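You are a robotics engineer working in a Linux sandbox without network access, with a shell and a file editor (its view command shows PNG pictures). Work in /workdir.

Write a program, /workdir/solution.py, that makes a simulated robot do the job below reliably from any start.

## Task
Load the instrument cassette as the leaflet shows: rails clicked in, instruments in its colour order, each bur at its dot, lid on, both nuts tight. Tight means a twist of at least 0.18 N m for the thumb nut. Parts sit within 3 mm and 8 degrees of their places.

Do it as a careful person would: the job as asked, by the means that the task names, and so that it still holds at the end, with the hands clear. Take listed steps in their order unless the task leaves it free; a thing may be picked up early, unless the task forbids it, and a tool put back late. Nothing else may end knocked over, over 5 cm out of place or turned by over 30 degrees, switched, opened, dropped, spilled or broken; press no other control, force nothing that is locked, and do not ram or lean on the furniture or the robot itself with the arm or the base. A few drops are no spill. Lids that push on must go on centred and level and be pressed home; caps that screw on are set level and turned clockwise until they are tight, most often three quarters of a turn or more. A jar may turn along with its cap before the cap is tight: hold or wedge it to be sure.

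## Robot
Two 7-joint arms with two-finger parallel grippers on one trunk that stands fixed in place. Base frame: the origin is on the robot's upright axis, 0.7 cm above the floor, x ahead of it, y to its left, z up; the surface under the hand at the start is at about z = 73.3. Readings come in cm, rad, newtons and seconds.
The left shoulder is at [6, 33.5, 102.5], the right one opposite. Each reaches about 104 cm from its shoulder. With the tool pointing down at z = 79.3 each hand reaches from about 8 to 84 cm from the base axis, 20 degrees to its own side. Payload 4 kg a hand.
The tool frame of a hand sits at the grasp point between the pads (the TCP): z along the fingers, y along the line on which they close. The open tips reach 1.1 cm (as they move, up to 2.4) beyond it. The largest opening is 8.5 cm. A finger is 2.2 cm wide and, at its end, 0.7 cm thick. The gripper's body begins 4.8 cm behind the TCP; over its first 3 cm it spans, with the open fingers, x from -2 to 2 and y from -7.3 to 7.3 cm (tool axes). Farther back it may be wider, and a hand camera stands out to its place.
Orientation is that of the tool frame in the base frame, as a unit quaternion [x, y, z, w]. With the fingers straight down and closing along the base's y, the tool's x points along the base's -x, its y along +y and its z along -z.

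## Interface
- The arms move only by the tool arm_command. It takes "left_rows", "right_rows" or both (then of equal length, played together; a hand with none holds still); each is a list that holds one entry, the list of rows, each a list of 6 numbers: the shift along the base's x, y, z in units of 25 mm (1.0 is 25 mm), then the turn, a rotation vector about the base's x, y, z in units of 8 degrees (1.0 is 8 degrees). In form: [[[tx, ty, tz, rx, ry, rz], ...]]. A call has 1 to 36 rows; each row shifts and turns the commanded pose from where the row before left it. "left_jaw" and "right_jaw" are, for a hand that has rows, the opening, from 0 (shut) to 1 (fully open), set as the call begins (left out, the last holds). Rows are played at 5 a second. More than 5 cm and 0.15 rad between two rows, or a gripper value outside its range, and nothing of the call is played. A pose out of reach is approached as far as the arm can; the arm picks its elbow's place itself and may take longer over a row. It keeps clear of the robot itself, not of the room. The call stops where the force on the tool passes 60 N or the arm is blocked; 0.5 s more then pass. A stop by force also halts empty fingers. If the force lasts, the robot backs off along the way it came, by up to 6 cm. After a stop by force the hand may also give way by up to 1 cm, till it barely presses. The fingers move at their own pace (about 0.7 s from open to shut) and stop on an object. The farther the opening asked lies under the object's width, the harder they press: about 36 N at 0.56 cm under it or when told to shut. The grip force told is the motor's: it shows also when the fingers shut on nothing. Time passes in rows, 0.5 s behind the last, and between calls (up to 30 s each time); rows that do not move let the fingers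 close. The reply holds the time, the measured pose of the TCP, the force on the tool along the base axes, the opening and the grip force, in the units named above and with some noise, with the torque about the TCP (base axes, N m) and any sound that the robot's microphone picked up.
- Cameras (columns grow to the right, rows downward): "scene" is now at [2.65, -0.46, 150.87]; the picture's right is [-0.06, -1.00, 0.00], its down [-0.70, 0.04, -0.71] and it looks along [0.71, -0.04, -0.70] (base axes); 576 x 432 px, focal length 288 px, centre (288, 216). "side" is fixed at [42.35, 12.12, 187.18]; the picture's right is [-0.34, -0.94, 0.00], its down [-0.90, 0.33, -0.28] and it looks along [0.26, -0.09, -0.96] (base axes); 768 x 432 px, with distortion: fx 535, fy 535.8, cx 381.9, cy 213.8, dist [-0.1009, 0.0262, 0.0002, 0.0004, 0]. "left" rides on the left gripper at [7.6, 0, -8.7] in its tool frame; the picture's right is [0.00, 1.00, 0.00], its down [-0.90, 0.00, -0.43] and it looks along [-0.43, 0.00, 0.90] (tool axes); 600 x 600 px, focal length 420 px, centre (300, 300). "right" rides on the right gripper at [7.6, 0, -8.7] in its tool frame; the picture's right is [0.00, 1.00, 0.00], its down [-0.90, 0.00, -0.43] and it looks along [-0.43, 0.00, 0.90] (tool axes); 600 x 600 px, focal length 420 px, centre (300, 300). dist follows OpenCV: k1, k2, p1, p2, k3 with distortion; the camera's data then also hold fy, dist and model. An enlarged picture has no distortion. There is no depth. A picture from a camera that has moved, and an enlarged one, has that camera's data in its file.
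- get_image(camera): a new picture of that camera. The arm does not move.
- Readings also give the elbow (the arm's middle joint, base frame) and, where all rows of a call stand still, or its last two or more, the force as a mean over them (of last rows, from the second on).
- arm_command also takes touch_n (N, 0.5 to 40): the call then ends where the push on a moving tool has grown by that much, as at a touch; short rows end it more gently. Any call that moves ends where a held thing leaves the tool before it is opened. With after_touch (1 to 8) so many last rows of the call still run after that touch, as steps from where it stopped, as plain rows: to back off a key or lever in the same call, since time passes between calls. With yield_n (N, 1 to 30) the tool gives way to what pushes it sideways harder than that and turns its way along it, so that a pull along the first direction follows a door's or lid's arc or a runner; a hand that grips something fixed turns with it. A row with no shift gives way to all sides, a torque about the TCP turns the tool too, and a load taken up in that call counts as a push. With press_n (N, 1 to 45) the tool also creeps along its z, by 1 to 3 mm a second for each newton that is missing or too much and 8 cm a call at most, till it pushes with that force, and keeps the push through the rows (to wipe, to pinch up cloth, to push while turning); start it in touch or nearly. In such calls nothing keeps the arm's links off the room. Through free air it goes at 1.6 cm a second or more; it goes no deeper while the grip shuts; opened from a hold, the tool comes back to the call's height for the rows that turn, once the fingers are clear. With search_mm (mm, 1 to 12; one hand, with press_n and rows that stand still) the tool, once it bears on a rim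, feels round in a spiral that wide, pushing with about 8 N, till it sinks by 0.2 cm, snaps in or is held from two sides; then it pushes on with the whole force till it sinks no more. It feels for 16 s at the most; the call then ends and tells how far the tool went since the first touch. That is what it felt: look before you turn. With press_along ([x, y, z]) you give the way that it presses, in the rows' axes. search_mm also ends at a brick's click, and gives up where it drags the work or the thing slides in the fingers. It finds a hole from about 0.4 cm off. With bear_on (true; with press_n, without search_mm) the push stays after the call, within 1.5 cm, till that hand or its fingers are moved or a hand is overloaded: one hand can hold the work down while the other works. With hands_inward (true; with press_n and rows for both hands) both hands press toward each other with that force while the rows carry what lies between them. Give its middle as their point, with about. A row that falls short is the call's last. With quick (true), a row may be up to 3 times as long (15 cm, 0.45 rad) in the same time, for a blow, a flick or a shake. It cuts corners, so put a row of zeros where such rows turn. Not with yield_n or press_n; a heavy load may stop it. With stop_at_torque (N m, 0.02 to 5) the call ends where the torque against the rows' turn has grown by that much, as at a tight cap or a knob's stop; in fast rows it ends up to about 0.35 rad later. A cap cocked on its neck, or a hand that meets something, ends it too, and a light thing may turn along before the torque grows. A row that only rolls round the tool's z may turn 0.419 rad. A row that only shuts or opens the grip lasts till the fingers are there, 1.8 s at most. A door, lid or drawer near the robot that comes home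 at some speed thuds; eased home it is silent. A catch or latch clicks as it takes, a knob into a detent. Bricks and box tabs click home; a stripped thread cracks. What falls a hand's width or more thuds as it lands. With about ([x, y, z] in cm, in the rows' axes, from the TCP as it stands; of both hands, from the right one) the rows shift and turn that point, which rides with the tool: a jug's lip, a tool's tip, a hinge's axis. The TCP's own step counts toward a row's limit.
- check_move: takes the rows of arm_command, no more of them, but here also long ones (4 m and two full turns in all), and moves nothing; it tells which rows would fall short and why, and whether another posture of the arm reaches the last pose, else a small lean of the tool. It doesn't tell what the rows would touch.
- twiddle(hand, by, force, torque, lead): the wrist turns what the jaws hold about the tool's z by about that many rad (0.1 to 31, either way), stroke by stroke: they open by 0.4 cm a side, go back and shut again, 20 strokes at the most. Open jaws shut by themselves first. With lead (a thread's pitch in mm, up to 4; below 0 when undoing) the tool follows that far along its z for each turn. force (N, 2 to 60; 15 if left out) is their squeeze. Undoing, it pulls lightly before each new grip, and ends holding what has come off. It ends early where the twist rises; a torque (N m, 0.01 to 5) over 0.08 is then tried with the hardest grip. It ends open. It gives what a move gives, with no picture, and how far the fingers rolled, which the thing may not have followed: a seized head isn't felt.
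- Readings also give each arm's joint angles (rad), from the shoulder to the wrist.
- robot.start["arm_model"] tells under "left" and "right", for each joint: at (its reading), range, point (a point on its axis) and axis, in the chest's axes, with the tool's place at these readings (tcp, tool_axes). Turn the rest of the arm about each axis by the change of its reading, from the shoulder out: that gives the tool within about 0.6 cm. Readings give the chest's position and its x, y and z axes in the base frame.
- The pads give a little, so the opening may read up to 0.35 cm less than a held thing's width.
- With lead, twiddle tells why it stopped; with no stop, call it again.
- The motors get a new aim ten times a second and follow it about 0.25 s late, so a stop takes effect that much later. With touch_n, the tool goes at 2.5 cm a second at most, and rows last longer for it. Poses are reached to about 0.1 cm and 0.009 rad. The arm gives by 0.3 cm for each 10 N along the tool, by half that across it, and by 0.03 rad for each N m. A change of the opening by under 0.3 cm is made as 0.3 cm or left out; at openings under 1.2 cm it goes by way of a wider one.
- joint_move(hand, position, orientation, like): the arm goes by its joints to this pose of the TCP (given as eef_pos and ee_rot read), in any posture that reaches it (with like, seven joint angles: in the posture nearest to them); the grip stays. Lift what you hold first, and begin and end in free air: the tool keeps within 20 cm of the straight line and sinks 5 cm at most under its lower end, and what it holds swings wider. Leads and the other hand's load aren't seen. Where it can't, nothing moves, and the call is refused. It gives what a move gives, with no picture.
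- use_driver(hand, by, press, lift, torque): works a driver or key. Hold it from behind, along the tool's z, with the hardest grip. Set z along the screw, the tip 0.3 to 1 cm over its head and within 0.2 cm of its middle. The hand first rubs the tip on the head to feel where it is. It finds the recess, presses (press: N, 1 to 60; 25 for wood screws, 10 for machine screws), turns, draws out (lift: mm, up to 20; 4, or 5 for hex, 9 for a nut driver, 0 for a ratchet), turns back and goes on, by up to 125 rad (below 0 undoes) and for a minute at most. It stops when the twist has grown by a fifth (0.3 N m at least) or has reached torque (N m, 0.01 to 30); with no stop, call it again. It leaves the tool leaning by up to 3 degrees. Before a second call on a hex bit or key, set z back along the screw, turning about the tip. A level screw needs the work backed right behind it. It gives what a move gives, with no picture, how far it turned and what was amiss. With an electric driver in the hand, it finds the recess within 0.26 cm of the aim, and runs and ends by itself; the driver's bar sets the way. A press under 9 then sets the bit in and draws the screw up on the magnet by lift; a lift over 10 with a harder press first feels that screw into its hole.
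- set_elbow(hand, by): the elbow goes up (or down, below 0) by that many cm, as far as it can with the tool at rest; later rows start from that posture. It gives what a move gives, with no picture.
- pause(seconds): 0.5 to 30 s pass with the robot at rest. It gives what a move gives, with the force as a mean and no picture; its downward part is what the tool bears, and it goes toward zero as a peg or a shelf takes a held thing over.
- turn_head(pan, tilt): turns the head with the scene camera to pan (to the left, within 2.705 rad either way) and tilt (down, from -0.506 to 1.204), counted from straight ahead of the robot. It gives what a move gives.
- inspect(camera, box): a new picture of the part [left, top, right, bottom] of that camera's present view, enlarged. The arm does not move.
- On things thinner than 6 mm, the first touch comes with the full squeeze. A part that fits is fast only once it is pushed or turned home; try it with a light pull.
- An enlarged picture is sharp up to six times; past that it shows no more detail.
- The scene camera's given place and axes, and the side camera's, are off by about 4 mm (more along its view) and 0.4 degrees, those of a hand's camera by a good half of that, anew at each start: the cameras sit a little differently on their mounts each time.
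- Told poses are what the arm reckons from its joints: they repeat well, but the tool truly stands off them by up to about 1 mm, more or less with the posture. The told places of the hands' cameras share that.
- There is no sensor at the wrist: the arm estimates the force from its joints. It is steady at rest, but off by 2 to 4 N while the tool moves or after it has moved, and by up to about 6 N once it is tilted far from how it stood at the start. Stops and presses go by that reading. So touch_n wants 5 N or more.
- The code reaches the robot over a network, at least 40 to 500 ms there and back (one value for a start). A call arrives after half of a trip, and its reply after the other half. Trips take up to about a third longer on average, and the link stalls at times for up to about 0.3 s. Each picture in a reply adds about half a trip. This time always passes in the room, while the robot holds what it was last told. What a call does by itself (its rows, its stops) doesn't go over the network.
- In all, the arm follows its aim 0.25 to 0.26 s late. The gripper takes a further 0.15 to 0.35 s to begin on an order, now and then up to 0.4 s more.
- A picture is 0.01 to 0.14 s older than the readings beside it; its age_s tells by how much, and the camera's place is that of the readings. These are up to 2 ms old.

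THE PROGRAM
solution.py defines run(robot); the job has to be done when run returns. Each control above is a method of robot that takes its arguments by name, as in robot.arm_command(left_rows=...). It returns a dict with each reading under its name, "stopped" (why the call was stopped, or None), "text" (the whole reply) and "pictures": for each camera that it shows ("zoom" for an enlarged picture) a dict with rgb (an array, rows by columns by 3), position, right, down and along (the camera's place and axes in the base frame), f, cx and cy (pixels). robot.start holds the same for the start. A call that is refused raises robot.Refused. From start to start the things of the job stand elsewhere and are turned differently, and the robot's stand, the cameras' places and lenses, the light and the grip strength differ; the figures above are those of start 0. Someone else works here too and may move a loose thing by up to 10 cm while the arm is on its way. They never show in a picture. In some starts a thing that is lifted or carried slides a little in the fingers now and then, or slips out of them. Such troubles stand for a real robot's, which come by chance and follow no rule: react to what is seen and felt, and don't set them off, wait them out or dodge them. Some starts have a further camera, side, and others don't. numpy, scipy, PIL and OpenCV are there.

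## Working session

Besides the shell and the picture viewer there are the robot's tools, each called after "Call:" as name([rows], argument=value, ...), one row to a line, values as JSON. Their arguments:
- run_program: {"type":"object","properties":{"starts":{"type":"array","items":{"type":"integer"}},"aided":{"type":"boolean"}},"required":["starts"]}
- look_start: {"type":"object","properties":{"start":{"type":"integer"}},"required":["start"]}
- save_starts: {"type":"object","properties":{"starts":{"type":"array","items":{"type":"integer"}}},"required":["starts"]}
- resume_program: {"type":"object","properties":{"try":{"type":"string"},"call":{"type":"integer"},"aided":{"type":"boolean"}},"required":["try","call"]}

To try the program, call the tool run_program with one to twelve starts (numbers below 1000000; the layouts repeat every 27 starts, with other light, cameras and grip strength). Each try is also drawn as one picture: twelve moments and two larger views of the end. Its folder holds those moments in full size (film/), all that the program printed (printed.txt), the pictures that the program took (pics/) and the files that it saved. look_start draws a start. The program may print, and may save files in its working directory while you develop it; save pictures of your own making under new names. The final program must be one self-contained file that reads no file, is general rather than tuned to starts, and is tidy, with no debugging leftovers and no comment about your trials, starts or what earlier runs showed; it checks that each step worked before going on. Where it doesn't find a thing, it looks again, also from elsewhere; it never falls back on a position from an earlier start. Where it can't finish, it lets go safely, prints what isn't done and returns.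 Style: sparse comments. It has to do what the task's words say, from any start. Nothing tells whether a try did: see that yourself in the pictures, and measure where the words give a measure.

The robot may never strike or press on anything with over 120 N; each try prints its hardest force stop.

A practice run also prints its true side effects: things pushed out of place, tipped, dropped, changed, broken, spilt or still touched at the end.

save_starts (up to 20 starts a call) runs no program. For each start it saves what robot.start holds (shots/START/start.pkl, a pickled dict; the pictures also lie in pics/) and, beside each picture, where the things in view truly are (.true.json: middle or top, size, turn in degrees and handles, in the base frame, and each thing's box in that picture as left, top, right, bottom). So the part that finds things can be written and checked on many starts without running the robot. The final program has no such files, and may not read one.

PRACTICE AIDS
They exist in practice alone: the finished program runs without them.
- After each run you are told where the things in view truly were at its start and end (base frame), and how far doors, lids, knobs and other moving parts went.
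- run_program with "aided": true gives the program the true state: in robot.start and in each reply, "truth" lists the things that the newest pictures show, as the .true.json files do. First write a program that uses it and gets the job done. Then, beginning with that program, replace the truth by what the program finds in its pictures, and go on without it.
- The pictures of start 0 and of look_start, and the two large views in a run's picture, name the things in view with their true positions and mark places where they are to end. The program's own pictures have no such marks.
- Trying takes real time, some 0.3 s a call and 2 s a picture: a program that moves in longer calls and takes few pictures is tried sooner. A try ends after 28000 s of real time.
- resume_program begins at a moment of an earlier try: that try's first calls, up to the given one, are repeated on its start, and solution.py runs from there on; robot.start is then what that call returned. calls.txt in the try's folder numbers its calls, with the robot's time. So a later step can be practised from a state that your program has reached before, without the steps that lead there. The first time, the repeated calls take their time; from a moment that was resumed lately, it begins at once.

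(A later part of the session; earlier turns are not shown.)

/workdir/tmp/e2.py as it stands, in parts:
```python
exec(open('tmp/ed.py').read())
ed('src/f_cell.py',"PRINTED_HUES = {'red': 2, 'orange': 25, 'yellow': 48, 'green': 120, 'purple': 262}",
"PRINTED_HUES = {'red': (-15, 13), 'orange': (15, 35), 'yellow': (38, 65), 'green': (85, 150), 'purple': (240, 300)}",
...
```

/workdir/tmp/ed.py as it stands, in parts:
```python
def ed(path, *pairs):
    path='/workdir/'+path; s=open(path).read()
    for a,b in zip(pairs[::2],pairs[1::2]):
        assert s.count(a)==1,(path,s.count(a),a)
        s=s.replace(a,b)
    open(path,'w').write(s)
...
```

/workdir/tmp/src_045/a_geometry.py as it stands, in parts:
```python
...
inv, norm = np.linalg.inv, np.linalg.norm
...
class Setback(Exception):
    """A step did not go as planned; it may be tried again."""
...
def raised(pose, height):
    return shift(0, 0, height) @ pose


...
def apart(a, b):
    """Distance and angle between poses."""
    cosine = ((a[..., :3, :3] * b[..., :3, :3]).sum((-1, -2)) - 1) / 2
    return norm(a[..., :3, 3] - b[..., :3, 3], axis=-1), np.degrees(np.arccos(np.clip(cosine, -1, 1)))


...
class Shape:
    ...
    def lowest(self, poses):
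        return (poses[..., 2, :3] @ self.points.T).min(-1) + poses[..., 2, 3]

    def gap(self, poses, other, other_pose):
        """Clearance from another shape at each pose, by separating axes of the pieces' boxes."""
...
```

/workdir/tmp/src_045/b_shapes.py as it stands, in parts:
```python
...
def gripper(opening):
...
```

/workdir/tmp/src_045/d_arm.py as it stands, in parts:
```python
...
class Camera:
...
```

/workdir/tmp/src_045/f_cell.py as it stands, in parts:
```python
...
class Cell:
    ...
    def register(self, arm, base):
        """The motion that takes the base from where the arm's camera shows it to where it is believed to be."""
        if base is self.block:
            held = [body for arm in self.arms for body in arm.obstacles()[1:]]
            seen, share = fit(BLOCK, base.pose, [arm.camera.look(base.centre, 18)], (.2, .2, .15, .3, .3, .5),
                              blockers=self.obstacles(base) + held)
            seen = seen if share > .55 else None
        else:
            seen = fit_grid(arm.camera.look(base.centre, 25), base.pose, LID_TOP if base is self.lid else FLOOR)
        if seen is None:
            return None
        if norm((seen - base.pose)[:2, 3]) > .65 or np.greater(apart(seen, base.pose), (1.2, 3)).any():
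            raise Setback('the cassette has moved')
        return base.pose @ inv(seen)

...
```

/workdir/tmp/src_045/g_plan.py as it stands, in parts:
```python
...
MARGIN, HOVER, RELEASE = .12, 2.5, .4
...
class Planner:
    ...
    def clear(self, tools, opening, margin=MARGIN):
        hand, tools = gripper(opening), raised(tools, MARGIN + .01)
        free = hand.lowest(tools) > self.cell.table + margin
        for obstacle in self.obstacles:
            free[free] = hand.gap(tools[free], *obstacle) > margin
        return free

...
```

```bash
cd /workdir && cat src/d_arm.py src/e_parts.py
```

```text
# ---------------------------------------------------------------- the arms

UPPER_ARM, FOREARM, HAND_LENGTH = 42.08, 31.43, 30.95
NEAREST, FARTHEST = 30, 72.8
CAMERA = shift(7.6, 0, -8.7) @ turn('y', -25.5) @ turn('z', 90)
ELBOW_ROOM = 13                                   # least distance between the two arms' centre lines
TRUNK_ROOM = 18                                   # how far elbow and wrist should stay from the robot's axis
STIFFNESS = 25                                    # N per cm by which the tool is held off its aim sideways
SCATTER = np.array([.05, .05, .05, .3, .3, .3])   # how far a move ends off its aim by mere chance
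STILL = [0.] * 6


class Camera:
    def __init__(self, cell, name, arm=None):
        self.cell, self.name, self.arm = cell, name, arm
        self.white = self.whole = None
        self.correction = np.eye(4)

    def look(self, target=None, size=None):
        """A view of everything, or an enlarged one of so many cm around the target."""
        if target is None:
            picture = self.cell.call('get_image', camera=self.name)['pictures'][self.name]
        else:
            whole = copy.copy(self.whole or self.look())
            if self.arm:
                whole.pose = self.arm.tool @ CAMERA
            full = np.array(whole.rgb.shape[1::-1])
            half = full / 2 * np.clip(size * whole.scale(target) / full[0], 1 / 6, .99)
            centre = np.clip(whole.project([target])[0], half, full - half)
            picture = self.cell.call('inspect', camera=self.name,
                                     box=np.r_[centre - half, centre + half].tolist())['pictures']['zoom']
        if self.white is None:
            self.white = table_colour(picture)
        view = View(picture, self.white, [arm.obstacles()[0] for arm in self.cell.arms])
        view.pose = view.pose @ self.correction
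        if target is None:
            self.whole = view
        return view


class Arm:
    """Kinematics and motion of one arm."""

    def __init__(self, cell, name):
        self.cell, self.name = cell, name
        self.side = 1 if name == 'left' else -1
        self.signs = np.array([-1, 1, 1, 1, 1, 1, 1] if name == 'left' else [1, 1, -1, 1, -1, 1, -1])
        self.shoulder = np.array([6, 33 * self.side, 0]) + cell.readings['chest position']
        self.home = shift(*self.shoulder + (32, 15 * self.side, -2)) @ turn('z', 25 * self.side) @ DOWN
        self.aim = self.tool
        self.held = self.grip = None
        self.idle_force = np.zeros(3)             # what was last read in free air
        self.watching = False                     # it stands where it was posted to watch the other's work
        self.shunned = []                         # goals with which the part in work has come to no good end
        self.camera = Camera(cell, name, self)

    def reading(self, key):
        return np.array(self.cell.readings[f'{self.name}_{key}'])

    @property
    def tool(self):
        return frame(Rotation.from_quat(self.reading('ee_rot')), self.reading('eef_pos'))

    @property
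    def joints(self):
        return self.reading('joint angles') * self.signs

    @property
    def opening(self):
        return float(self.reading('gripper_width'))

    @property
    def holds(self):
        return self.opening > .1 and self.reading('grip_force') > 3

    @property
    def is_low(self):
        return gripper(self.opening).lowest(self.tool) < self.cell.travel_height - 2

    @property
    def other(self):
        return next(arm for arm in self.cell.arms if arm is not self)

    def bodies(self):
        """The shapes that move with the tool, and their poses in its frame."""
        return [(gripper(self.opening), np.eye(4))] + ([(self.held.shape, self.grip)] if self.held else [])

    def wrist(self, poses):
        return poses[..., :3, 3] - HAND_LENGTH * poses[..., :3, 2] - self.shoulder

    def links(self, joints):
        pose = shift(*self.shoulder)
        for axis, angle, length in zip('zyzyzyz', np.degrees(joints).T, (0, UPPER_ARM, 0, FOREARM, 0, HAND_LENGTH, 0)):
            pose = pose @ turn(axis, angle) @ shift(0, 0, length)
            yield pose

    def forward(self, joints):
        return [*self.links(joints)][-1] @ turn('z', 180)

    def skeleton(self, joints):
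        """Points along the arm's centre line."""
        ends = np.stack([link[..., :3, 3] for link in self.links(joints)], -2)[..., ::2, None, :]
        points = ends[..., :-1, :, :] + np.diff(ends, axis=-3) * np.linspace(.125, 1, 8)[:, None]
        return points.reshape(*joints.shape[:-1], -1, 3)

    def room(self, joints, others, weights=1):
        """How near each of these postures comes to the other arm in any of its."""
        tree = cKDTree(self.other.skeleton(others).reshape(-1, 3) * weights)
        return tree.query(self.skeleton(joints) * weights)[0].min(-1)

    def posture(self, poses):
        """The easiest joint angles for each pose and their strain, infinite when out of reach."""
        swivel, flip = every(np.linspace(-.9, .9, 7), (1, -1))
        wrist = self.wrist(poses)[:, None]
        reach = norm(wrist, axis=-1)
        span, along = np.clip(reach, NEAREST, FARTHEST), unit(wrist)
        bend = np.arccos((span ** 2 - UPPER_ARM ** 2 - FOREARM ** 2) / (2 * UPPER_ARM * FOREARM))
        rise = np.arccos((span ** 2 + UPPER_ARM ** 2 - FOREARM ** 2) / (2 * span * UPPER_ARM))[..., None]
        above = unit(UP - along[..., 2:] * along)
        elbow = along * np.cos(rise) + np.sin(rise) * (
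            np.cos(swivel)[:, None] * above + np.sin(swivel)[:, None] * np.cross(along, above))
        q = np.zeros(elbow.shape[:2] + (7,))
        q[..., 0], q[..., 1], q[..., 3] = np.arctan2(elbow[..., 1], elbow[..., 0]), np.arccos(elbow[..., 2]), bend

        def pair(i):
            return (turn('z', np.degrees(q[..., i])) @ turn('y', np.degrees(q[..., i + 1])))[..., :3, :3]

        upper = pair(0)
        forearm = ((along * span[..., None] - UPPER_ARM * elbow)[..., None, :] @ upper)[..., 0, :]
        q[..., 2] = np.arctan2(forearm[..., 1], forearm[..., 0])
        rest = (upper @ pair(2)).swapaxes(-1, -2) @ (poses[:, None, :3, :3] * (-1, -1, 1))
        q[..., 4] = np.arctan2(flip * rest[..., 1, 2], flip * rest[..., 0, 2])
        q[..., 5] = flip * np.arccos(np.clip(rest[..., 2, 2], -1, 1))
        q[..., 6] = np.arctan2(flip * rest[..., 2, 1], -flip * rest[..., 2, 0])
        excess = np.maximum(0, abs(q) - (2.5, 1.9, 2.5, 2.2, 2.4, 1.65, 2.5))
        strain = swivel ** 2 + .2 * q[..., 2] ** 2 + .15 * q[..., 4] ** 2 + 25 * (excess ** 2).sum(-1)
        strain += 20 * np.maximum(0, .35 - q[..., 1]) ** 2 + .1 * np.maximum(0, reach - 70) ** 2
        for joint in (wrist, UPPER_ARM * elbow):
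            strain += (np.maximum(0, TRUNK_ROOM - norm((self.shoulder + joint)[..., :2], axis=-1)) / 6) ** 2
        best = np.arange(len(q)), strain.argmin(1)
        strain = np.where((abs(reach - span)[:, 0] < .01) & (strain[best] < 3), strain[best], np.inf)
        for pose in self.shunned:
            distance, angle = apart(poses, pose)
            strain += 2 * np.exp(-(distance / 10) ** 2 - (angle / 25) ** 2)
        return q[best], strain

    def clearance(self, poses, obstacles, bodies=None):
        gaps = np.full(len(poses), np.inf)
        for (shape, offset), obstacle in itertools.product(bodies or self.bodies(), obstacles):
            gaps = np.minimum(gaps, shape.gap(poses @ offset, *obstacle))
        return gaps

    def aloft(self, poses):
        """The poses lifted to where hand and load pass over everything on the table."""
        lowest = np.min([shape.lowest(poses @ offset) for shape, offset in self.bodies()], axis=0)
        poses = raised(poses, np.maximum(0, self.cell.travel_height - lowest))
        wrist = self.wrist(poses)
        level = np.sqrt(np.maximum(np.clip(norm(wrist, axis=1), NEAREST, FARTHEST + .4) ** 2 - wrist[:, 2] ** 2, 1))
        poses[:, :2, 3] += unit(wrist[:, :2]) * level[:, None] - wrist[:, :2]
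        return poses

    def route(self, goal):
        """A path that is nearly straight in the joints and bends toward home where it must."""
        last, home = self.posture(np.array([goal, self.home]))[0]
        t = np.linspace(0, 1, 40)[:, None]
        for detour in (0, .3, .6, 1):
            joints = (1 - t) * self.joints + t * last
            joints += detour * 4 * t * (1 - t) * (home - joints)
            path = self.forward(joints)
            for end, wanted, weight in ((0, self.aim, 1 - t), (-1, goal, t)):
                error = Rotation.from_matrix(wanted[:3, :3] @ path[end, :3, :3].T).as_rotvec()
                path[:, :3, :3] = Rotation.from_rotvec(weight * error).as_matrix() @ path[:, :3, :3]
                path[:, :3, 3] += weight * (wanted[:3, 3] - path[end, :3, 3])
            path = self.aloft(path)
            gaps = self.clearance(path, self.cell.tall_things() + self.other.obstacles())
            if gaps.min() >= min(2, gaps[0], gaps[-1]) - .3:
                break
        return np.array([*path, goal]), joints

    def obstacles(self):
        return [(shape, self.tool @ offset) for shape, offset in self.bodies()]

    def rows(self, path, pace):
        path = np.array([self.aim, *path])
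        lengths, angles = apart(path[1:], path[:-1])
        clock = np.r_[0, np.cumsum(np.maximum(lengths / pace, angles / min(8, 2 + 4 * pace)) + 1e-6)]
        ticks = np.linspace(0, clock[-1], int(clock[-1]) + 2)
        turns = Slerp(clock, Rotation.from_matrix(path[:, :3, :3]))(ticks)
        places = np.transpose([np.interp(ticks, clock, path[:, i, 3]) for i in range(3)])
        return np.c_[np.diff(places, axis=0) / 2.5, (turns[1:] * turns[:-1].inv()).as_rotvec(degrees=True) / 8].tolist()

    def command(self, rows, **options):
        """Plays the rows and tells whether a touch ended them."""
        for first in range(0, len(rows), 36):
            reply = self.cell.call('arm_command', **{f'{self.name}_rows': [rows[first:first + 36]]}, **options)
            if reply['stopped'] or 'out of reach' in reply['text']:
                self.aim = self.tool
                if 'touch_n' in options and 'the force on the tool' in (reply['stopped'] or ''):
                    return True
                raise Setback(f'the {self.name} arm ' + ('was stopped' if reply['stopped'] else 'does not reach there'))
        return False

    def push(self, *path, pace=.2, **options):
        """Aims along the path; the arm gives where it meets something."""
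        rows, self.aim = self.rows(path, pace), path[-1]
        return self.command(rows + [STILL] * int(min(3, 1 + pace)), **options)

    def move(self, *path, pace=1.5, **options):
        """Goes through free air. What it misses by is made up for in the next move."""
        self.push(*path, pace=pace, **options)
        self.idle_force = self.reading('contact_force')
        miss = inv(self.aim) @ self.tool
        miss = np.r_[miss[:3, 3], Rotation.from_matrix(miss[:3, :3]).as_rotvec(degrees=True)]
        self.aim = self.aim @ nudge(miss - np.clip(miss / 2, -SCATTER, SCATTER))
        if norm(miss[:3]) > 1.5 or norm(miss[3:]) > 5:
            raise Setback(f'the {self.name} arm was held up')

    def press(self, force):
        """Pushes down till the force is reached or it clicks, and eases off. It yields sideways so as to push straight."""
        felt = np.zeros(3)
        for _ in range(force // 5):
            self.push(shift(*felt[:2] / STIFFNESS, -.5) @ self.aim, pace=.3)
            felt = self.reading('contact_force') - self.idle_force
            if felt[2] > force or self.cell.fast:
                break
        self.push(self.tool, pace=1)

    def twiddle(self, radians):
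        """Turns a nut clockwise along its thread; tells whether it came to a stop."""
        reply = self.cell.call('twiddle', hand=self.name, by=radians, lead=THREAD_PITCH, torque=1.4 * TIGHT, force=25)
        self.aim = self.tool
        return bool(reply['stopped'])

    def crowding(self, goal):
        """How far the way to the goal reaches into the other arm's room."""
        path, joints = self.route(goal)
        return max(0, 2 - self.clearance(path[10:], self.other.obstacles()).min(),
                   ELBOW_ROOM - self.room(joints, self.other.joints).min())

    def follow_route(self, goal, opening=None):
        self.cell.last_goal, self.watching = (self, goal), False
        self.move(*self.route(goal)[0], pace=3 if self.held else 4.5, **self.jaw(opening))

    def travel(self, goal, opening=None):
        """Goes to the goal. The other arm makes way, and this one first if it has the other hemmed in."""
        crossing = self.room(self.route(goal)[1], self.other.joints, (1, 1, 0)).min() < ELBOW_ROOM / 2
        if self.crowding(goal) or crossing and not self.other.watching:
            own, others = (arm.crowding(arm.home) + 3 * arm.posture(arm.home[None])[1][0] for arm in (self, self.other))
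            if own < others - .5:
                self.follow_route(self.home)
            self.other.follow_route(self.other.home)
        self.follow_route(goal, opening)

    def give_way(self, room):
        """Backs off from the other arm if that is so near and the hand is in free air; tells whether it is so near."""
        rays = (self.skeleton(self.joints)[:, None] - self.other.skeleton(self.other.joints)).reshape(-1, 3)
        away = min(rays, key=norm)
        if norm(away) < room and not self.is_low:
            with contextlib.suppress(Setback):
                self.move(*self.aloft(shift(*8 * unit(away)) @ self.aim[None]))
        return norm(away) < room

    def jaw(self, opening):
        return {} if opening is None else {f'{self.name}_jaw': float(np.clip(opening / FULL_OPENING, 0, 1))}

    def set_opening(self, opening):
        self.command([STILL] * (3 + int(abs(opening - self.opening) / 2.5)), **self.jaw(opening))

    def rise(self):
        self.move(raised(self.aim, 1), self.aloft(raised(self.aim, 2)[None])[0])


# ---------------------------------------------------------------- how each part is held and seated

GRASP = np.dtype([('pose', float, (4, 4)), *((field, float) for field in ('width', 'opening', 'give', 'cost', 'shut'))])
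ALL_ROUND = np.arange(0, 360, 15)


def grasps(pinches, width, opening, give, cost, shut=0):
    """Grasps in a part's frame.

    A pinch lies between the fingertips, give is how much higher it may be taken, shut is the opening asked to hold it.
    """
    table = np.zeros(len(pinches), GRASP)
    for field, value in zip(GRASP.names, (pinches @ shift(0, 0, -fingertip(width)), width, opening, give, cost, shut)):
        table[field] = value
    return table


def from_above(width, opening, floor, give, places=(0,), yaws=(0, 180), leans=(0, 10, 20, 30, 40), cost=0):
    """Grasps of an upright part that reach down to that height on it."""
    x, yaw, lean = every(places, yaws, np.union1d(leans, np.negative(leans)))
    height = floor + 1.1 * abs(np.sin(np.radians(lean)))
    return grasps(shift(x, 0, height) @ turn('z', yaw) @ turn('y', lean) @ DOWN, width, opening, give,
                  cost + abs(x) / 3 + (lean / 25) ** 2)


def from_aside(radius, height, opening, give, slants=(0, 20, 28, 36, 44), slide=.62, cost=0):
    """Grasps of a round part lying down. Slanted ones take it with the pads' lower corners."""
    roll, way, slant = every(ALL_ROUND, (1, -1), np.union1d(slants, np.negative(slants)))
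    slide = slide * way * np.sign(slant)
    depth = (radius - (1.1 - abs(slide)) * abs(np.sin(np.radians(slant)))) / np.cos(np.radians(slant))
    pinches = shift(0, 0, height) @ turn('z', roll) @ turn('y', way * (90 - slant)) @ DOWN @ shift(slide, 0, depth)
    return grasps(pinches, 2 * radius, opening, give, cost + (slant / 50) ** 2)


def by_the_shank(radius, length, opening, give, slants):
    """Grasps from aside in which the pads keep off the head."""
    table = np.concatenate([from_aside(radius, height, opening, give, slants, cost=2) for height in (.5, 1.2)])
    pad_corners = apply(table['pose'], box(1.1, 0, fingertip(2 * radius) - np.array([0, .4 + 2 * radius])))
    return table[pad_corners[..., 2].max(1) < length]


def by_the_ends(low, high, depth, slides):
    """Grasps of a round part lying down that close along its axis and reach so far past it."""
    roll, way, slide = every(ALL_ROUND, (90, -90), slides)
    pinches = shift(0, 0, (low + high) / 2) @ turn('z', roll) @ turn('x', way) @ shift(slide, 0, depth)
    return grasps(pinches, high - low, high - low + .8, .3, 3 + abs(slide))


def overturned(table, middle, rolls):
    """Grasps from above, measured from the part's middle, for a part that has rolled over by each of these angles."""
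    rolls, table = np.repeat(rolls, len(table)), np.tile(table, len(rolls))
    table['pose'] = shift(0, 0, middle) @ turn('x', rolls) @ table['pose']
    return table


class Thing:
    def __init__(self, name, shape, pose=None):
        self.name, self.shape, self.pose = name, shape, pose

    @property
    def centre(self):
        return apply(self.pose, [self.shape.middle])[0]


class Part(Thing):
    """Something to be loaded. Its seat is its final pose in the cassette's frame."""

    long_axis = 0                                 # which of its own axes that is
    lies = np.eye(4)[None]                        # the ways in which it may be found lying
    rests = np.eye(4)[None]                       # how it may be put down, best first; from a slant it falls over
    symmetries = np.eye(4)[None]
    spread = (.3, .3, .6, 12, 4, 2)               # how far a first guess of its pose may be off
    least_share = .6                              # the share of its outline that a picture must show
    entry = .4                                    # how far over its seat it is still free
    let_go = 0                                    # how far over its seat the fingers may have to leave it
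    leeway = .2                                   # how far over its seat it may seem to be when it is home
    slack = .3                                    # and how far aside of it
    dip = .1                                      # how much deeper than their grasp the fingers aim
    force = 40                                    # the push, in N, that takes it home
    locks = False                                 # whether it must be heard or felt to be fast
    press_at = (0,)                               # where along its length it is pushed
    rolls = False                                 # whether a fingertip can roll it out of a corner
    snug = False                                  # its grasps are made to just fit inside the cassette's rim

    def __init__(self, name, shape, seat=None):
        super().__init__(name, shape)
        self.seat, self.seated = seat, False
        self.dead_ends = []                       # places at which no grasp would do

    def fit(self, pose, views, spread, axes=None, blockers=()):
        return fit(self.shape, pose, views, spread, axes, blockers)

    def tidy(self, pose):
        """Of the poses that look the same, the one that the grasps are written for."""
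        return pose

    def credit(self, pose, view):
        """What speaks for or against the pose, beyond its outline."""
        return 0


class Rail(Part):
    lies = turn('x', np.arange(-135, 181, 45))
    rests = turn('x', [0, 90, -90, 133, -133])
    symmetries = turn('z', [0, 180])
    locks, press_at = True, (-NOTCH_PITCH / 2, NOTCH_PITCH / 2)

    def __init__(self, name, y):
        super().__init__(name, RAIL, shift(RAIL_X, y, FLOOR))
        x, side, yaw = every((0, -NOTCH_PITCH, NOTCH_PITCH), (1, -1), (1, -1))
        in_notches = (shift(x, -.6 * side, 1.8) @ turn('x', 45 * side) @ turn('z', 90 * yaw) @ DOWN
                      @ shift(-.4 * side * yaw, 0, .8))
        self.grasps = np.concatenate([
            from_above(1.2, 2.2, .7, .2, places=(0, -1.1, 1.1, -3.4, 3.4)),
            grasps(in_notches, 3.45, 3.78, .15, 1 + abs(x) / 2, shut=2.9),
            overturned(from_above(1.8, 2.8, -.45, .4, places=(0, -3, 3), cost=1), .9, (90, -90)),
            overturned(from_above(1.2, 2.2, 0, .3, places=(0, -3, 3), cost=1), .9, (180,))])


class Block(Part):
    lies = turn('z', [0, 180] * 4) @ turn('x', np.repeat([0, 90, 180, 270], 2))
    rests = turn('x', [0, 43, -43, 0, 0]) @ turn('y', [0, 0, 0, 72, -72])
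    entry, snug = .5, True

    def __init__(self):
        super().__init__('bur block', BLOCK, shift(BLOCK_X, BLOCK_Y, FLOOR) @ turn('z', 90))
        self.grasps = np.concatenate([
            from_above(2.2, 3.2, .75, .2, places=(0, -2, 2, -4, 4)),
            overturned(from_above(1.5, 2.5, .1, .3, places=(0, -3, 3), leans=(0, 15), cost=1), .75, (90, -90)),
            overturned(from_above(2.2, 3.2, -.4, .3, places=(-5, 5), leans=(45,), cost=1), .75, (180,))])

    def credit(self, pose, view):
        dots_and_gaps = apply(pose, np.transpose(every(np.linspace(*BLOCK_HOLES[[0, -1]], 11), .75, 1.5)))
        blue = likeness(view.sample([view.project(dots_and_gaps)]), 'blue')[0]
        faces_camera = pose[:3, 2] @ unit(view.eye - pose[:3, 3]) > .2
        return .4 * faces_camera * (blue[1::2].mean() - blue[::2].mean() - .5)


class Instrument(Part):
    spread = (.3, .3, .6, 0, 3, 2)
    entry, slack, force, snug, rolls = 1.1, .23, 25, True, True

    def __init__(self, colour):
        super().__init__(f'{colour} instrument', instrument(colour))
        self.colour = colour
        self.grasps = np.concatenate([from_above(1, opening, -.4, .15, places=(0, -1.5, 1.5), cost=cost)
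                                      for opening, cost in ((2, 0), (1.5, 1))])

    def fit(self, pose, views, spread, axes=None, blockers=()):
        for _ in range(2):
            pose, share = super().fit(pose, views, spread, axes, blockers)
            error = lengthwise_error(self.shape.halves[0, 0], pose, views, blockers)
            pose = pose @ shift(error, 0, 0)
            if abs(error) < .15:
                break
        return pose, share

    def tidy(self, pose):
        along = pose[:3, 0] * (1 if pose[1, 0] > 0 else -1)
        return shift(*pose[:3, 3]) @ turn('z', heading(along)) @ turn('y', -np.degrees(np.arcsin(along[2])))


class Round(Part):
    long_axis, rolls = 2, True
    symmetries = turn('z', ALL_ROUND)

    def tidy(self, pose):
        tilt = np.degrees(np.arccos(np.clip(pose[2, 2], -1, 1)))
        return shift(*pose[:3, 3]) @ turn('z', heading(pose[:3, 2])) @ turn('y', tilt)


class Bur(Round):
    lies, rests = turn('y', [83, 92, 103]), turn('y', [90])
    spread, least_share = (.15, .15, .7, 0, 5, 5), .74
    entry, let_go, dip, force = 1.2, .4, .22, 15

    def __init__(self, colour):
        super().__init__(f'{colour} bur', BURS[colour])
        self.colour = colour
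        head, radius = self.shape.pieces[0][1], self.shape.halves[0, 0]
        widest = head[head[:, 0] > radius - .065, 2].mean()
        lies_level = colour != 'white'
        self.grasps = np.concatenate([
            from_above(2 * radius, 2 * radius + 1, 2, .3, yaws=ALL_ROUND),
            from_aside(radius, widest, 2 * radius + 1, .3),
            from_aside(radius, widest, 2 * radius + .4, .3, cost=1),
            *(from_aside(radius, widest + off, 2 * radius + .4, .3, (0,), cost=1.5) for off in (-.8, .8)),
            by_the_shank(.15, 1.8, 1.25, .06, (0, 8, 20)),
            by_the_ends(.02, 3.52, .4, (0, -.5, .5) * lies_level)])


class Lid(Part):
    entry, leeway, slack, force = STUD_TOP - RIM, .4, .5, 15

    def __init__(self):
        super().__init__('lid', LID, shift(0, 0, RIM))
        self.grasps = np.concatenate([from_above(1.4, 3, LID_TOP + .3, 0, yaws=(90, 270)),
                                      from_above(5, 6.4, LID_TOP + .3, 0, cost=.5)])


class Nut(Round):
    lies = np.concatenate([turn('y', [0, 180]), turn('z', np.arange(0, 360, 20)) @ turn('y', 77)])
    rests = turn('y', [0, 90])
    spread = (.4, .4, 1, 3, 3, 7)
    entry, let_go, locks = 1.6, .4, True

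    def __init__(self, name, y):
        super().__init__(name, NUT, shift(0, y, RIM + .3))
        self.grasps = np.concatenate([
            from_above(2.5, 3.6, 3, 0, yaws=ALL_ROUND, leans=(0,)),
            from_above(2.5, 3.1, 2.8, .3, yaws=ALL_ROUND, leans=(15, 30), cost=2),
            from_aside(1.25, 3.4, 3.6, .8, slide=0, cost=1),
            from_aside(1.25, 3.4, 3, .8, slide=0, cost=2),
            by_the_shank(.65, 2.7, 2, .45, (0, 12, 24, 36)),
            by_the_ends(0, 4, .4, (0, -.7, .7)),
            by_the_ends(2.8, 4, -.75, (0, -.7, .7)),
            overturned(from_above(1.3, 2.3, .6, 0, yaws=ALL_ROUND, cost=2), 2, (180,))])

    def credit(self, pose, view):
        return .07 * (pose[2, 2] > .8)
```

```bash
cd /workdir && cat src/a_geometry.py src/b_shapes.py; cat exp/dev.py; cat exp/tumble.py
```

```text
"""Loads the instrument cassette as its leaflet shows.

Lengths are in cm, angles in degrees (joints in rad), poses are 4x4 matrices in the base frame.
"""
import contextlib
import copy
import itertools
import re
from dataclasses import dataclass

import cv2
import numpy as np
from scipy import ndimage
from scipy.optimize import least_squares, linear_sum_assignment
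from scipy.spatial import cKDTree
from scipy.spatial.transform import Rotation, Slerp

inv, norm = np.linalg.inv, np.linalg.norm
UP = np.array([0, 0, 1.])


class Setback(Exception):
    """A step did not go as planned; it may be tried again."""


# ---------------------------------------------------------------- geometry

def shift(x, y, z):
    offset = np.stack(np.broadcast_arrays(x, y, z), -1)
    pose = np.tile(np.eye(4), offset.shape[:-1] + (1, 1))
    pose[..., :3, 3] = offset
    return pose


def turn(axis, degrees):
    angle = np.radians(degrees)
    i, j = {'x': (1, 2), 'y': (2, 0), 'z': (0, 1)}[axis]
    pose = shift(0 * angle, 0, 0)
    pose[..., i, i] = pose[..., j, j] = np.cos(angle)
    pose[..., j, i], pose[..., i, j] = np.sin(angle), -np.sin(angle)
    return pose


def frame(rotation, place):
    pose = shift(*np.moveaxis(np.asarray(place), -1, 0))
    pose[..., :3, :3] = rotation.as_matrix()
    return pose


def nudge(step):
    """The pose for a shift and a rotation vector, six numbers in all."""
    return frame(Rotation.from_rotvec(step[3:], degrees=True), step[:3])


def raised(pose, height):
    return shift(0, 0, height) @ pose


def apply(pose, points):
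    return np.asarray(points) @ pose[..., :3, :3].swapaxes(-1, -2) + pose[..., None, :3, 3]


def unit(vectors):
    return vectors / (norm(vectors, axis=-1, keepdims=True) + 1e-9)


def heading(vector):
    return np.degrees(np.arctan2(vector[1], vector[0]))


def levelled(pose):
    return shift(*pose[:3, 3]) @ turn('z', heading(pose[:3, 0]))


def apart(a, b):
    """Distance and angle between poses."""
    cosine = ((a[..., :3, :3] * b[..., :3, :3]).sum((-1, -2)) - 1) / 2
    return norm(a[..., :3, 3] - b[..., :3, 3], axis=-1), np.degrees(np.arccos(np.clip(cosine, -1, 1)))


def every(*choices):
    return [grid.ravel() for grid in np.meshgrid(*choices, indexing='ij')]


DOWN = turn('x', 180)


def box(x, y, z):
    """Corners of a box; each extent is a pair of bounds or half a width."""
    return np.array(list(itertools.product(*((-a, a) if np.isscalar(a) else a for a in (x, y, z)))), float)


def lathe(*profile, sides=24):
    """Points of a body of revolution about z, from pairs of height and radius."""
    angles = np.arange(sides) * 2 * np.pi / sides
    return np.array([(r * np.cos(a), r * np.sin(a), z) for z, r in profile for a in angles])


class Shape:
    """A rigid body of convex pieces, each a colour and its corner points."""

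    def __init__(self, *pieces):
        self.pieces = pieces
        self.points = np.vstack([points for _, points in pieces])
        low, high = (np.array([bound(points, 0) for _, points in pieces]) for bound in (np.min, np.max))
        self.centres, self.halves = (high + low) / 2, (high - low) / 2
        self.middle, self.radius = (high.max(0) + low.min(0)) / 2, norm(high.max(0) - low.min(0)) / 2

    def lowest(self, poses):
        return (poses[..., 2, :3] @ self.points.T).min(-1) + poses[..., 2, 3]

    def gap(self, poses, other, other_pose):
        """Clearance from another shape at each pose, by separating axes of the pieces' boxes."""
        gaps = norm(apply(poses, [self.middle])[:, 0] - apply(other_pose, [other.middle]), axis=1)
        gaps -= self.radius + other.radius
        near = gaps < 5
        u, v = np.broadcast_arrays(poses[near, :3, :3].swapaxes(1, 2), other_pose[:3, :3].T)
        axes = unit(np.concatenate([u, v, np.cross(u[:, :, None], v[:, None]).reshape(-1, 9, 3) + 1e-6], 1))
        spans = []
        for shape, pose in ((self, poses[near]), (other, other_pose)):
            local = axes @ pose[..., :3, :3]
            spans.append(np.float32([local @ shape.centres.T + axes @ pose[..., :3, 3:], abs(local) @ shape.halves.T]))
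        a, b = spans[0][..., None], spans[1][..., None, :]
        gaps[near] = (abs(a[0] - b[0]) - a[1] - b[1]).max(1).min((1, 2))
        return gaps

    def hides(self, pose, eyes, points):
        """Whether the pieces' boxes stand between the eyes and the points."""
        eyes, points = (apply(inv(pose), np.atleast_2d(a))[:, None] for a in (eyes, points))
        ray = points - eyes + 1e-9
        middle, half = (self.centres - eyes) / ray, self.halves / abs(ray)
        enter, leave = (middle - half).max(-1), (middle + half).min(-1)
        return ((enter < leave) & (enter > .05) & (enter < .995)).any(-1)


# ---------------------------------------------------------------- the hand and the parts

FULL_OPENING = 8.5


def fingertip(opening):
    """How far the fingertips reach beyond the TCP."""
    return np.sqrt(5.75 ** 2 - (opening / 2 - .57) ** 2) - 3.35


def gripper(opening):
    half, tip = opening / 2, fingertip(opening)
    finger = [box(1.1, (half, half + .7), (tip - 3.8, tip)),
              box(.7, (half, half + 1.35), (tip - 3.8, tip - .9)),
              box(1.5, (half, half + 2.2), (tip - 5, tip - 3.3)),
              box(2, (half, half + 3.6), (tip - 6.5, tip - 4.1)),
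              box(2, (0, max(half + 3.2, 6.2)), (-9.5, tip - 6))]
    body = [box(3.8, 3.8, (-20, -6.4)), box((3, 10), 1.4, (-11.5, -8.3)), box((-5.5, 0), 2, (-12.5, -8)),
            box((0, 8.5), 4.6, (-16.5, -13.4)), box(5, 5, (-36, -14))]
    return Shape(*(('black', piece) for piece in finger + [piece * (1, -1, 1) for piece in finger] + body))


def pads(opening):
    """The finger pads as the hand's camera sees them, with rounded tips."""
    arc, tip = np.linspace(0, np.pi / 2, 5), fingertip(opening) + .12
    profile = [*zip(.68 + .4 * np.cos(arc), tip - .4 + .4 * np.sin(arc)), (1.08, tip - 3.75)]
    pad = np.array([(side * x, opening / 2 + y, z) for x, z in profile for side in (1, -1) for y in (.02, .69)])
    return Shape(('any', pad), ('any', pad * (1, -1, 1)))


def bur(colour, *head):
    return Shape((colour, lathe(*head)), ('any', lathe((0, .08), (.06, .135), (1.9, .135), sides=12)))


def instrument(colour):
    along_x = turn('y', 90)
    return Shape((colour, apply(along_x, lathe((-5.47, .35), (-4.8, .5), (4.8, .5), (5.47, .35)))),
                 (None, box(8.6, .35, .15)))


def tooth(x0, x1):
    return np.vstack([box((x0, x1), .6, (.65, 1.55)), box((x0 + .18, x1 - .18), .6, (1.55, 1.8))])


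def prism(corners, z):
    return np.array([(x, y, height) for x, y in corners for height in z])


def walls(x, y, z, thick):
    return [(None, piece * (side, side, 1)) for side in (1, -1)
            for piece in (box((x - thick, x), y, z), box(x, (y - thick, y), z))]


NOTCH_PITCH, HOLE_PITCH, DOT_PITCH, DOT_COUNT = 2.25, 2.1, .8, np.array([18, 22])
FLOOR, RIM, STUD_TOP, LID_TOP = .5, 1.7, 3.6, 3.4
RAIL_X, RAIL_Y, BLOCK_X, BLOCK_Y, STUD_Y, RACK_X = -1.69, 4, 5.8, -.4, 12.1, 11.2
THREAD_PITCH, TIGHT = 1, .18                      # of the nuts, in mm and N m

CASSETTE = Shape((None, box(8, 9.6, (0, FLOOR))), (None, box(1.4, 7, (0, .8)) + (BLOCK_X, BLOCK_Y, 0)),
                 *((None, box(6, .9, (0, .8)) + (RAIL_X, y, 0)) for y in (RAIL_Y, -RAIL_Y)),
                 *walls(8, 9.6, (0, RIM), .3),
                 *((None, box(1.2, (9.6 * side, 13.3 * side), (0, RIM))) for side in (1, -1)),
                 *((None, box(.3, .3, (RIM, STUD_TOP)) + (0, STUD_Y * side, 0)) for side in (1, -1)))
LID = Shape(('teal', box(.7, 2.5, (LID_TOP, 5.1))), (None, box(8, 9.6, (0, LID_TOP))), (None, box(1.2, 13.3, (0, .3))))
RAIL = Shape(('teal', np.vstack([box(5.7, .6, (.15, .65)), box(5.55, .45, (0, .15))])),
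             *(('teal', tooth(max(x - .6, -5.7), min(x + .6, 5.7))) for x in np.arange(-2.5, 3) * NOTCH_PITCH))
BLOCK_HOLES, RACK_HOLES = 5.65 - HOLE_PITCH * np.arange(6), 4.2 * np.arange(-2.5, 3)
BLOCK = Shape(('blue', prism([(6.7, 1.1), (6.7, -1.1), (-6.7, -1.1), (-6.7, .3), (-5.9, 1.1)], (0, 1.5))),
              *(('mark', lathe((1.5, .26)) + (x, .75, 0)) for x in BLOCK_HOLES))
NUT = Shape(('blue', lathe((2.8, 1.26), (4, 1.26))), ('any', lathe((0, .65), (2.8, .65))), ('mark', lathe((4, .35))))
LEAFLET = Shape(('any', box((0, .1), 21, (0, 29.8))))
PLAIN_BOARD = Shape(('wood', box(13.47, 13.33, (0, .8))))
TOOL_BOARD = Shape(*PLAIN_BOARD.pieces, ('mark', box(1.1, 12.6, (.8, 2)) + (RACK_X, 0, 0)),
                   *((None, box((-12.5, 6.5), (y - .5, y + .5), (.8, 1.5))) for y in (-.5, 7.5)),
                   *((None, box(.2, .5, (1.5, 2.4)) + (x + side, y, 0))
                     for x, side, y in zip(*every(range(-11, 6, 4), (-.8, .8), (-.5, 7.5)))))
BURS = {
    'grey': bur('grey', (1.93, .28), (2.13, .5), (2.95, .45), (3.45, .22), (3.51, .1)),
    'gold': bur('gold', (1.92, .25), (2.07, .5), (3.38, .5), (3.56, .33)),
    'white': bur('white', (1.86, .22), (2.22, .41), (2.95, .52), (3.31, .45), (3.48, .2)),
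    'brown': bur('brown', (1.84, .45), (1.93, .65), (3.13, .65), (3.43, .48), (3.58, .18)),
    'pink': bur('pink', (1.87, .38), (1.97, .55), (3.12, .55), (3.41, .39), (3.47, .2)),
    'black': bur('black', (1.89, .35), (1.99, .5), (2.78, .5), (3.33, .3), (3.54, .1)),
}


import pickle, time, traceback, functools
OUT = open('out.txt', 'w'); LOG = []; FITS = []; TRUTH = {}; DEPTH = [0]; NPIC = [0]
np.set_printoptions(precision=2, suppress=True, linewidth=200)
def say(*a): print(' ' * DEPTH[0], *a, file=OUT, flush=True)
def vec(T): return None if T is None else ' '.join(f'{x:.2f}' for x in T[:3, 3]) + ' |' + ' '.join(f'{x:.1f}' for x in Rotation.from_matrix(T[:3, :3]).as_euler('xyz', degrees=True))
import warnings; warnings.filterwarnings('ignore', 'Gimbal')
def short(a):
    if isinstance(a, np.ndarray) and a.shape == (4, 4): return '<' + vec(a) + '>'
    if isinstance(a, Plan): return f"Plan({a.arm.name} c{a.cost:.1f} w{a.grasp['width']:.1f} g<{vec(a.grasp['pose'])}> t<{vec(a.tool)}> to<{vec(a.goal @ a.grasp['pose'])}>)"
    if hasattr(a, 'name'): return a.name
    if isinstance(a, View): return f'V{a.id}'
    if isinstance(a, (list, tuple)): return '[' + ','.join(map(short, a[:4])) + ']'
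    if isinstance(a, (float, np.floating)): return f'{a:.2f}'
    return str(a)[:50].replace('\n', '')
def rel(c, h):
    a = c.arms[h == 'right']
    if a.held is None or a.held.seat is None: return ''
    X = inv(c.cassette.pose @ a.held.seat) @ a.tool @ a.grip
    return 'rel ' + vec(X) if norm(X[:3, 3]) < 5 else ''
_call = Cell.call
def call(s, name, **k):
    t = time.time(); r = _call(s, name, **k)
    T = {}
    for x in r.get('truth') or []: T.setdefault(x['name'], []).append(x)
    TRUTH.update(T)
    LOG.append((len(LOG) + 1, name, k, '', {a: b for a, b in s.readings.items() if a not in ('pictures', 'arm_model')}, time.time() - t))
    if name in ('inspect', 'get_image'): NPIC[0] += 1
    else:
        h = k.get('hand') or ('left' if 'left_rows' in k else 'right')
        ex = [l for l in r['text'].split('\n') if not l.startswith(('left_', 'right_', 'time', 'chest', 'head pan', 'left joints', 'right joints')) and 'mean' not in l]
        say(f'  #{len(LOG)} {s.readings["time"]:.0f}s', h[0], *(f'{a.replace(h + "_", "")}={len(b[0]) if a.endswith("rows") else short(b)}' for a, b in k.items()), np.array(r.get(h + '_eef_pos')), 'F', np.array(r.get(h + '_contact_force')), 'w', r.get(h + '_gripper_width'), r.get(h + '_grip_force'), rel(s, h), *ex)
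    return r
Cell.call = call
_vi = View.__init__
def vi(s, picture, white, *a): _vi(s, picture, white, *a); s.id = NPIC[0] - 1; s.white = white
View.__init__ = vi
def pack(v): return dict(id=v.id, white=v.white, pose=v.pose, blockers=[(b.pieces, p) for b, p in v.blockers])
_fit = fit
def fit(shape, pose, views, spread, axes=None, blockers=()):
    r = _fit(shape, pose, views, spread, axes, blockers)
    FITS.append(dict(call=len(LOG), shape=shape.pieces, pose=pose, views=[pack(v) for v in views], spread=spread, axes=axes, blockers=[(b.pieces, p) for b, p in blockers], out=r))
    say(f'    ~fit{len(FITS) - 1}', shape.pieces[0][0], short(views), short(r))
    return r
_fg = fit_grid
def fit_grid(view, pose, height, **k):
    r = _fg(view, pose, height, **k)
    FITS.append(dict(call=len(LOG), grid=height, pose=pose, views=[pack(view)], k=k, out=r))
    say(f'  grid{len(FITS) - 1}', short(view), short(r), '' if r is None else 'd' + short(inv(pose) @ r))
    return r
def trace(cls, *names):
    for n in names:
        if not hasattr(cls, n): continue
        def w(f, n=n):
            @functools.wraps(f)
            def g(s, *a, **k):
                say('>', n, *(short(x) for x in a if hasattr(x, 'name'))); DEPTH[0] += 1; t = time.time()
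                try: r = f(s, *a, **k)
                except Setback as e: say('!! Setback', e); raise
                finally: DEPTH[0] -= 1
                if r is not None: say('<', n, short(r), f'{time.time() - t:.1f}s')
                return r
            return g
        setattr(cls, n, w(getattr(cls, n)))
NAMES={'grey bur':'tapered bur','gold bur':'diamond bur','white bur':'ceramic bur','brown bur':'coarse sanding bur','pink bur':'fine sanding bur','black bur':'polishing bur','lid':'cassette lid','bur block':'bur block','red instrument':'blunt probe','yellow instrument':'small curette','green instrument':'groove file','purple instrument':'edge lifter','orange instrument':'packing spatula'}
trace(Cell, 'survey', 'examine', 'read_leaflet', 'read_dots', 'post_watcher', 'search', 'survey_board')
trace(Planner, 'best', 'stroke')
trace(Cell, 'offset')
if 'Job' in globals(): trace(Job, *[n for n, f in vars(Job).items() if not n.startswith('_') and n not in ('persist', 'load_all', 'work') and type(f).__name__ == 'function'])
def dump():
    pickle.dump(LOG, open('log.pkl', 'wb')); pickle.dump(FITS, open('fits.pkl', 'wb'))
def guarded(f):
    def run(robot):
        try: f(robot)
        except Exception: say(traceback.format_exc()); print(traceback.format_exc()[-400:])
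        finally: dump()
    return run
def drop(j, part, tilt):
    c = j.cell
    c.locate(part); P = Planner(c, part)
    for place in P.free_places():
        plans = []
        for arm in c.arms:
            picks = P.picks(arm, part.pose); picks = picks[picks['pose'][:, 2, 2] < -.999][:6]
            goals = raised(place, 5) @ turn('z', ALL_ROUND) @ turn('x', tilt)
            plans.append(P.carry(arm, part.pose, picks, goals))
        plan = min(filter(None, plans), key=lambda p: p.cost, default=None)
        if plan: break
    j.take(part, plan); arm = plan.arm
    arm.travel(plan.goal @ inv(arm.grip))
    if part not in c.nuts:
        T = plan.goal @ turn('x', 25) @ inv(arm.grip)
        arm.move(raised(T, c.table + .6 - gripper(4).lowest(T)))
    pose = arm.tool @ arm.grip
    arm.set_opening(4); arm.held = None
    arm.move(arm.aim @ shift(0, 0, -4), pace=4); arm.rise()
    part.pose = raised(pose, c.table + .5 - part.shape.lowest(pose))
    arm.travel(arm.home); c.go_over(arm, part.centre, 30); arm.camera.look()
    name = {'bur block': 'bur block', 'right rail': 'silicone rail'}.get(part.name, 'thumb nut')
    print('dropped', part.name, [(t['centre'], t['tilt']) for t in TRUTH.get(name, [])])
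    return True
def run(robot):
    j = Job(robot); c = j.cell
    j.persist('survey', c.survey)
    for part in (c.block, c.rails[0], c.lid, c.nuts[0]):
        try:
            if part is not c.lid: j.persist('drop', drop, j, part, 68)
            j.load_all([part])
        except Setback as e: print('FAILED', e); j.free_hands()
    j.withdraw()
ATTEMPTS = 8
```

```bash
cd /workdir && cat > tmp/e1.py <<'EOF'
exec(open('tmp/ed.py').read())
ed('src/g_plan.py', """        hand, tools = gripper(opening), raised(tools, MARGIN + .01)
        free = hand.lowest(tools) > self.cell.table + margin
        for obstacle in self.obstacles:
            free[free] = hand.gap(tools[free], *obstacle) > margin
""", """        \"\"\"Whether the hand is free of everything at each of these poses and on its way down to them.\"\"\"
        hand, tools = gripper(opening), raised(tools, MARGIN + .01)
        free = hand.lowest(tools) > self.cell.table + margin
        for height, obstacle in itertools.product((0, 2), self.obstacles):
            free[free] = hand.gap(raised(tools[free], height), *obstacle) > margin
""")
ed('src/f_cell.py', """        if norm((seen - base.pose)[:2, 3]) > .65 or np.greater(apart(seen, base.pose), (1.2, 3)).any():
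            raise Setback('the cassette has moved')
""", """        expected, arm.sightings[base] = np.array([base.pose, arm.sightings.get(base, base.pose)]), seen
        distance, angle = apart(seen, expected)
        if ((norm((seen - expected)[:, :2, 3], axis=1) > .65) | (distance > 1.2) | (angle > 3)).all():
            raise Setback('the cassette has moved')
""")
ed('src/d_arm.py', """        self.camera = Camera(cell, name, self)
""", """        self.sightings = {}                       # where its camera last showed each thing that parts go on
        self.camera = Camera(cell, name, self)
""")
EOF
python3 tmp/e1.py && ./build.sh final && cat tmp/f2.py | head -60 && time python3 tmp/f2.py 2>&1 | tail -32 | cut -c1-200
```

```text
lint ok
__name__='x'
exec(open('/workdir/tmp/fake.py').read())
np.random.seed(1)
for s in range(27):
    c=make(s);out=[];t0=time.time()
    for p in c.parts:
        o=''
        if p in c.burs: p.pose=raised(p.pose,max(0,-p.shape.gap(p.pose[None],PLAIN_BOARD,c.boards[1].pose)[0]))
        for _ in range(6 if p in c.rails+c.burs else 0):
            pl=Planner(c,p);d=pl.best()
            if d is None:
                try: a,u,v=pl.stroke(); p.pose=shift(*(v-u)[:3,3]/2)@p.pose; o+='r'
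                except Setback: o+='X'; break
            elif d.final: o+='.';break
            else: p.pose=raised(d.goal,-.05); o+='s' if d.grasp['width']<.4 else 'e' if d.grasp['width']>3 else 'p'
        if o: out.append(o)
        p.pose=c.cassette.pose@p.seat
    print(s,*[f'{o:6}' for o in out],round(time.time()-t0))
0 .      .      .      p.     p.     .      .      s.     7
1 .      .      rrs.   .      s.     .      .      .      12
2 .      .      rp.    s.     .      p.     .      s.     14
3 .      p.     p.     .      .      s.     .      .      6
4 .      .      p.     p.     .      p.     .      .      8
5 .      .      s.     .      p.     .      .      r.     8
6 .      .      .      p.     s.     p.     p.     .      11
7 .      .      .      p.     .      s.     s.     .      7
8 .      .      e.     p.     .      rrrrrr rp.    .      15
9 .      .      p.     p.     .      .      .      .      7
10 .      .      .      s.     .      .      p.     .      6
11 p.     .      .      .      p.     .      .      s.     6
12 .      .      s.     p.     .      .      p.     .      8
13 .      .      .      e.     p.     r.     e.     .      12
14 p.     .      .      p.     s.     p.     .      .      10
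15 .      .      s.     p.     .      .      .      re.    10
16 p.     p.     p.     .      s.     .      .      .      7
17 .      .      s.     .      p.     s.     rp.    s.     17
18 p.     .      .      p.     .      p.     p.     .      9
19 .      .      rrs.   p.     r.     p.     .      p.     18
20 p.     p.     .      e.     s.     rs.    s.     .      16
21 .      .      .      s.     .      .      .      p.     7
22 p.     p.     .      s.     s.     s.     s.     .      13
23 .      p.     .      .      .      s.     p.     p.     8
24 .      .      .      p.     rs.    s.     s.     p.     13
25 p.     .      .      p.     .      rs.    e.     .      10
26 p.     .      s.     s.     .      .      .      .      6
real	4m30.338s
user	4m42.305s
sys	0m2.199s
```

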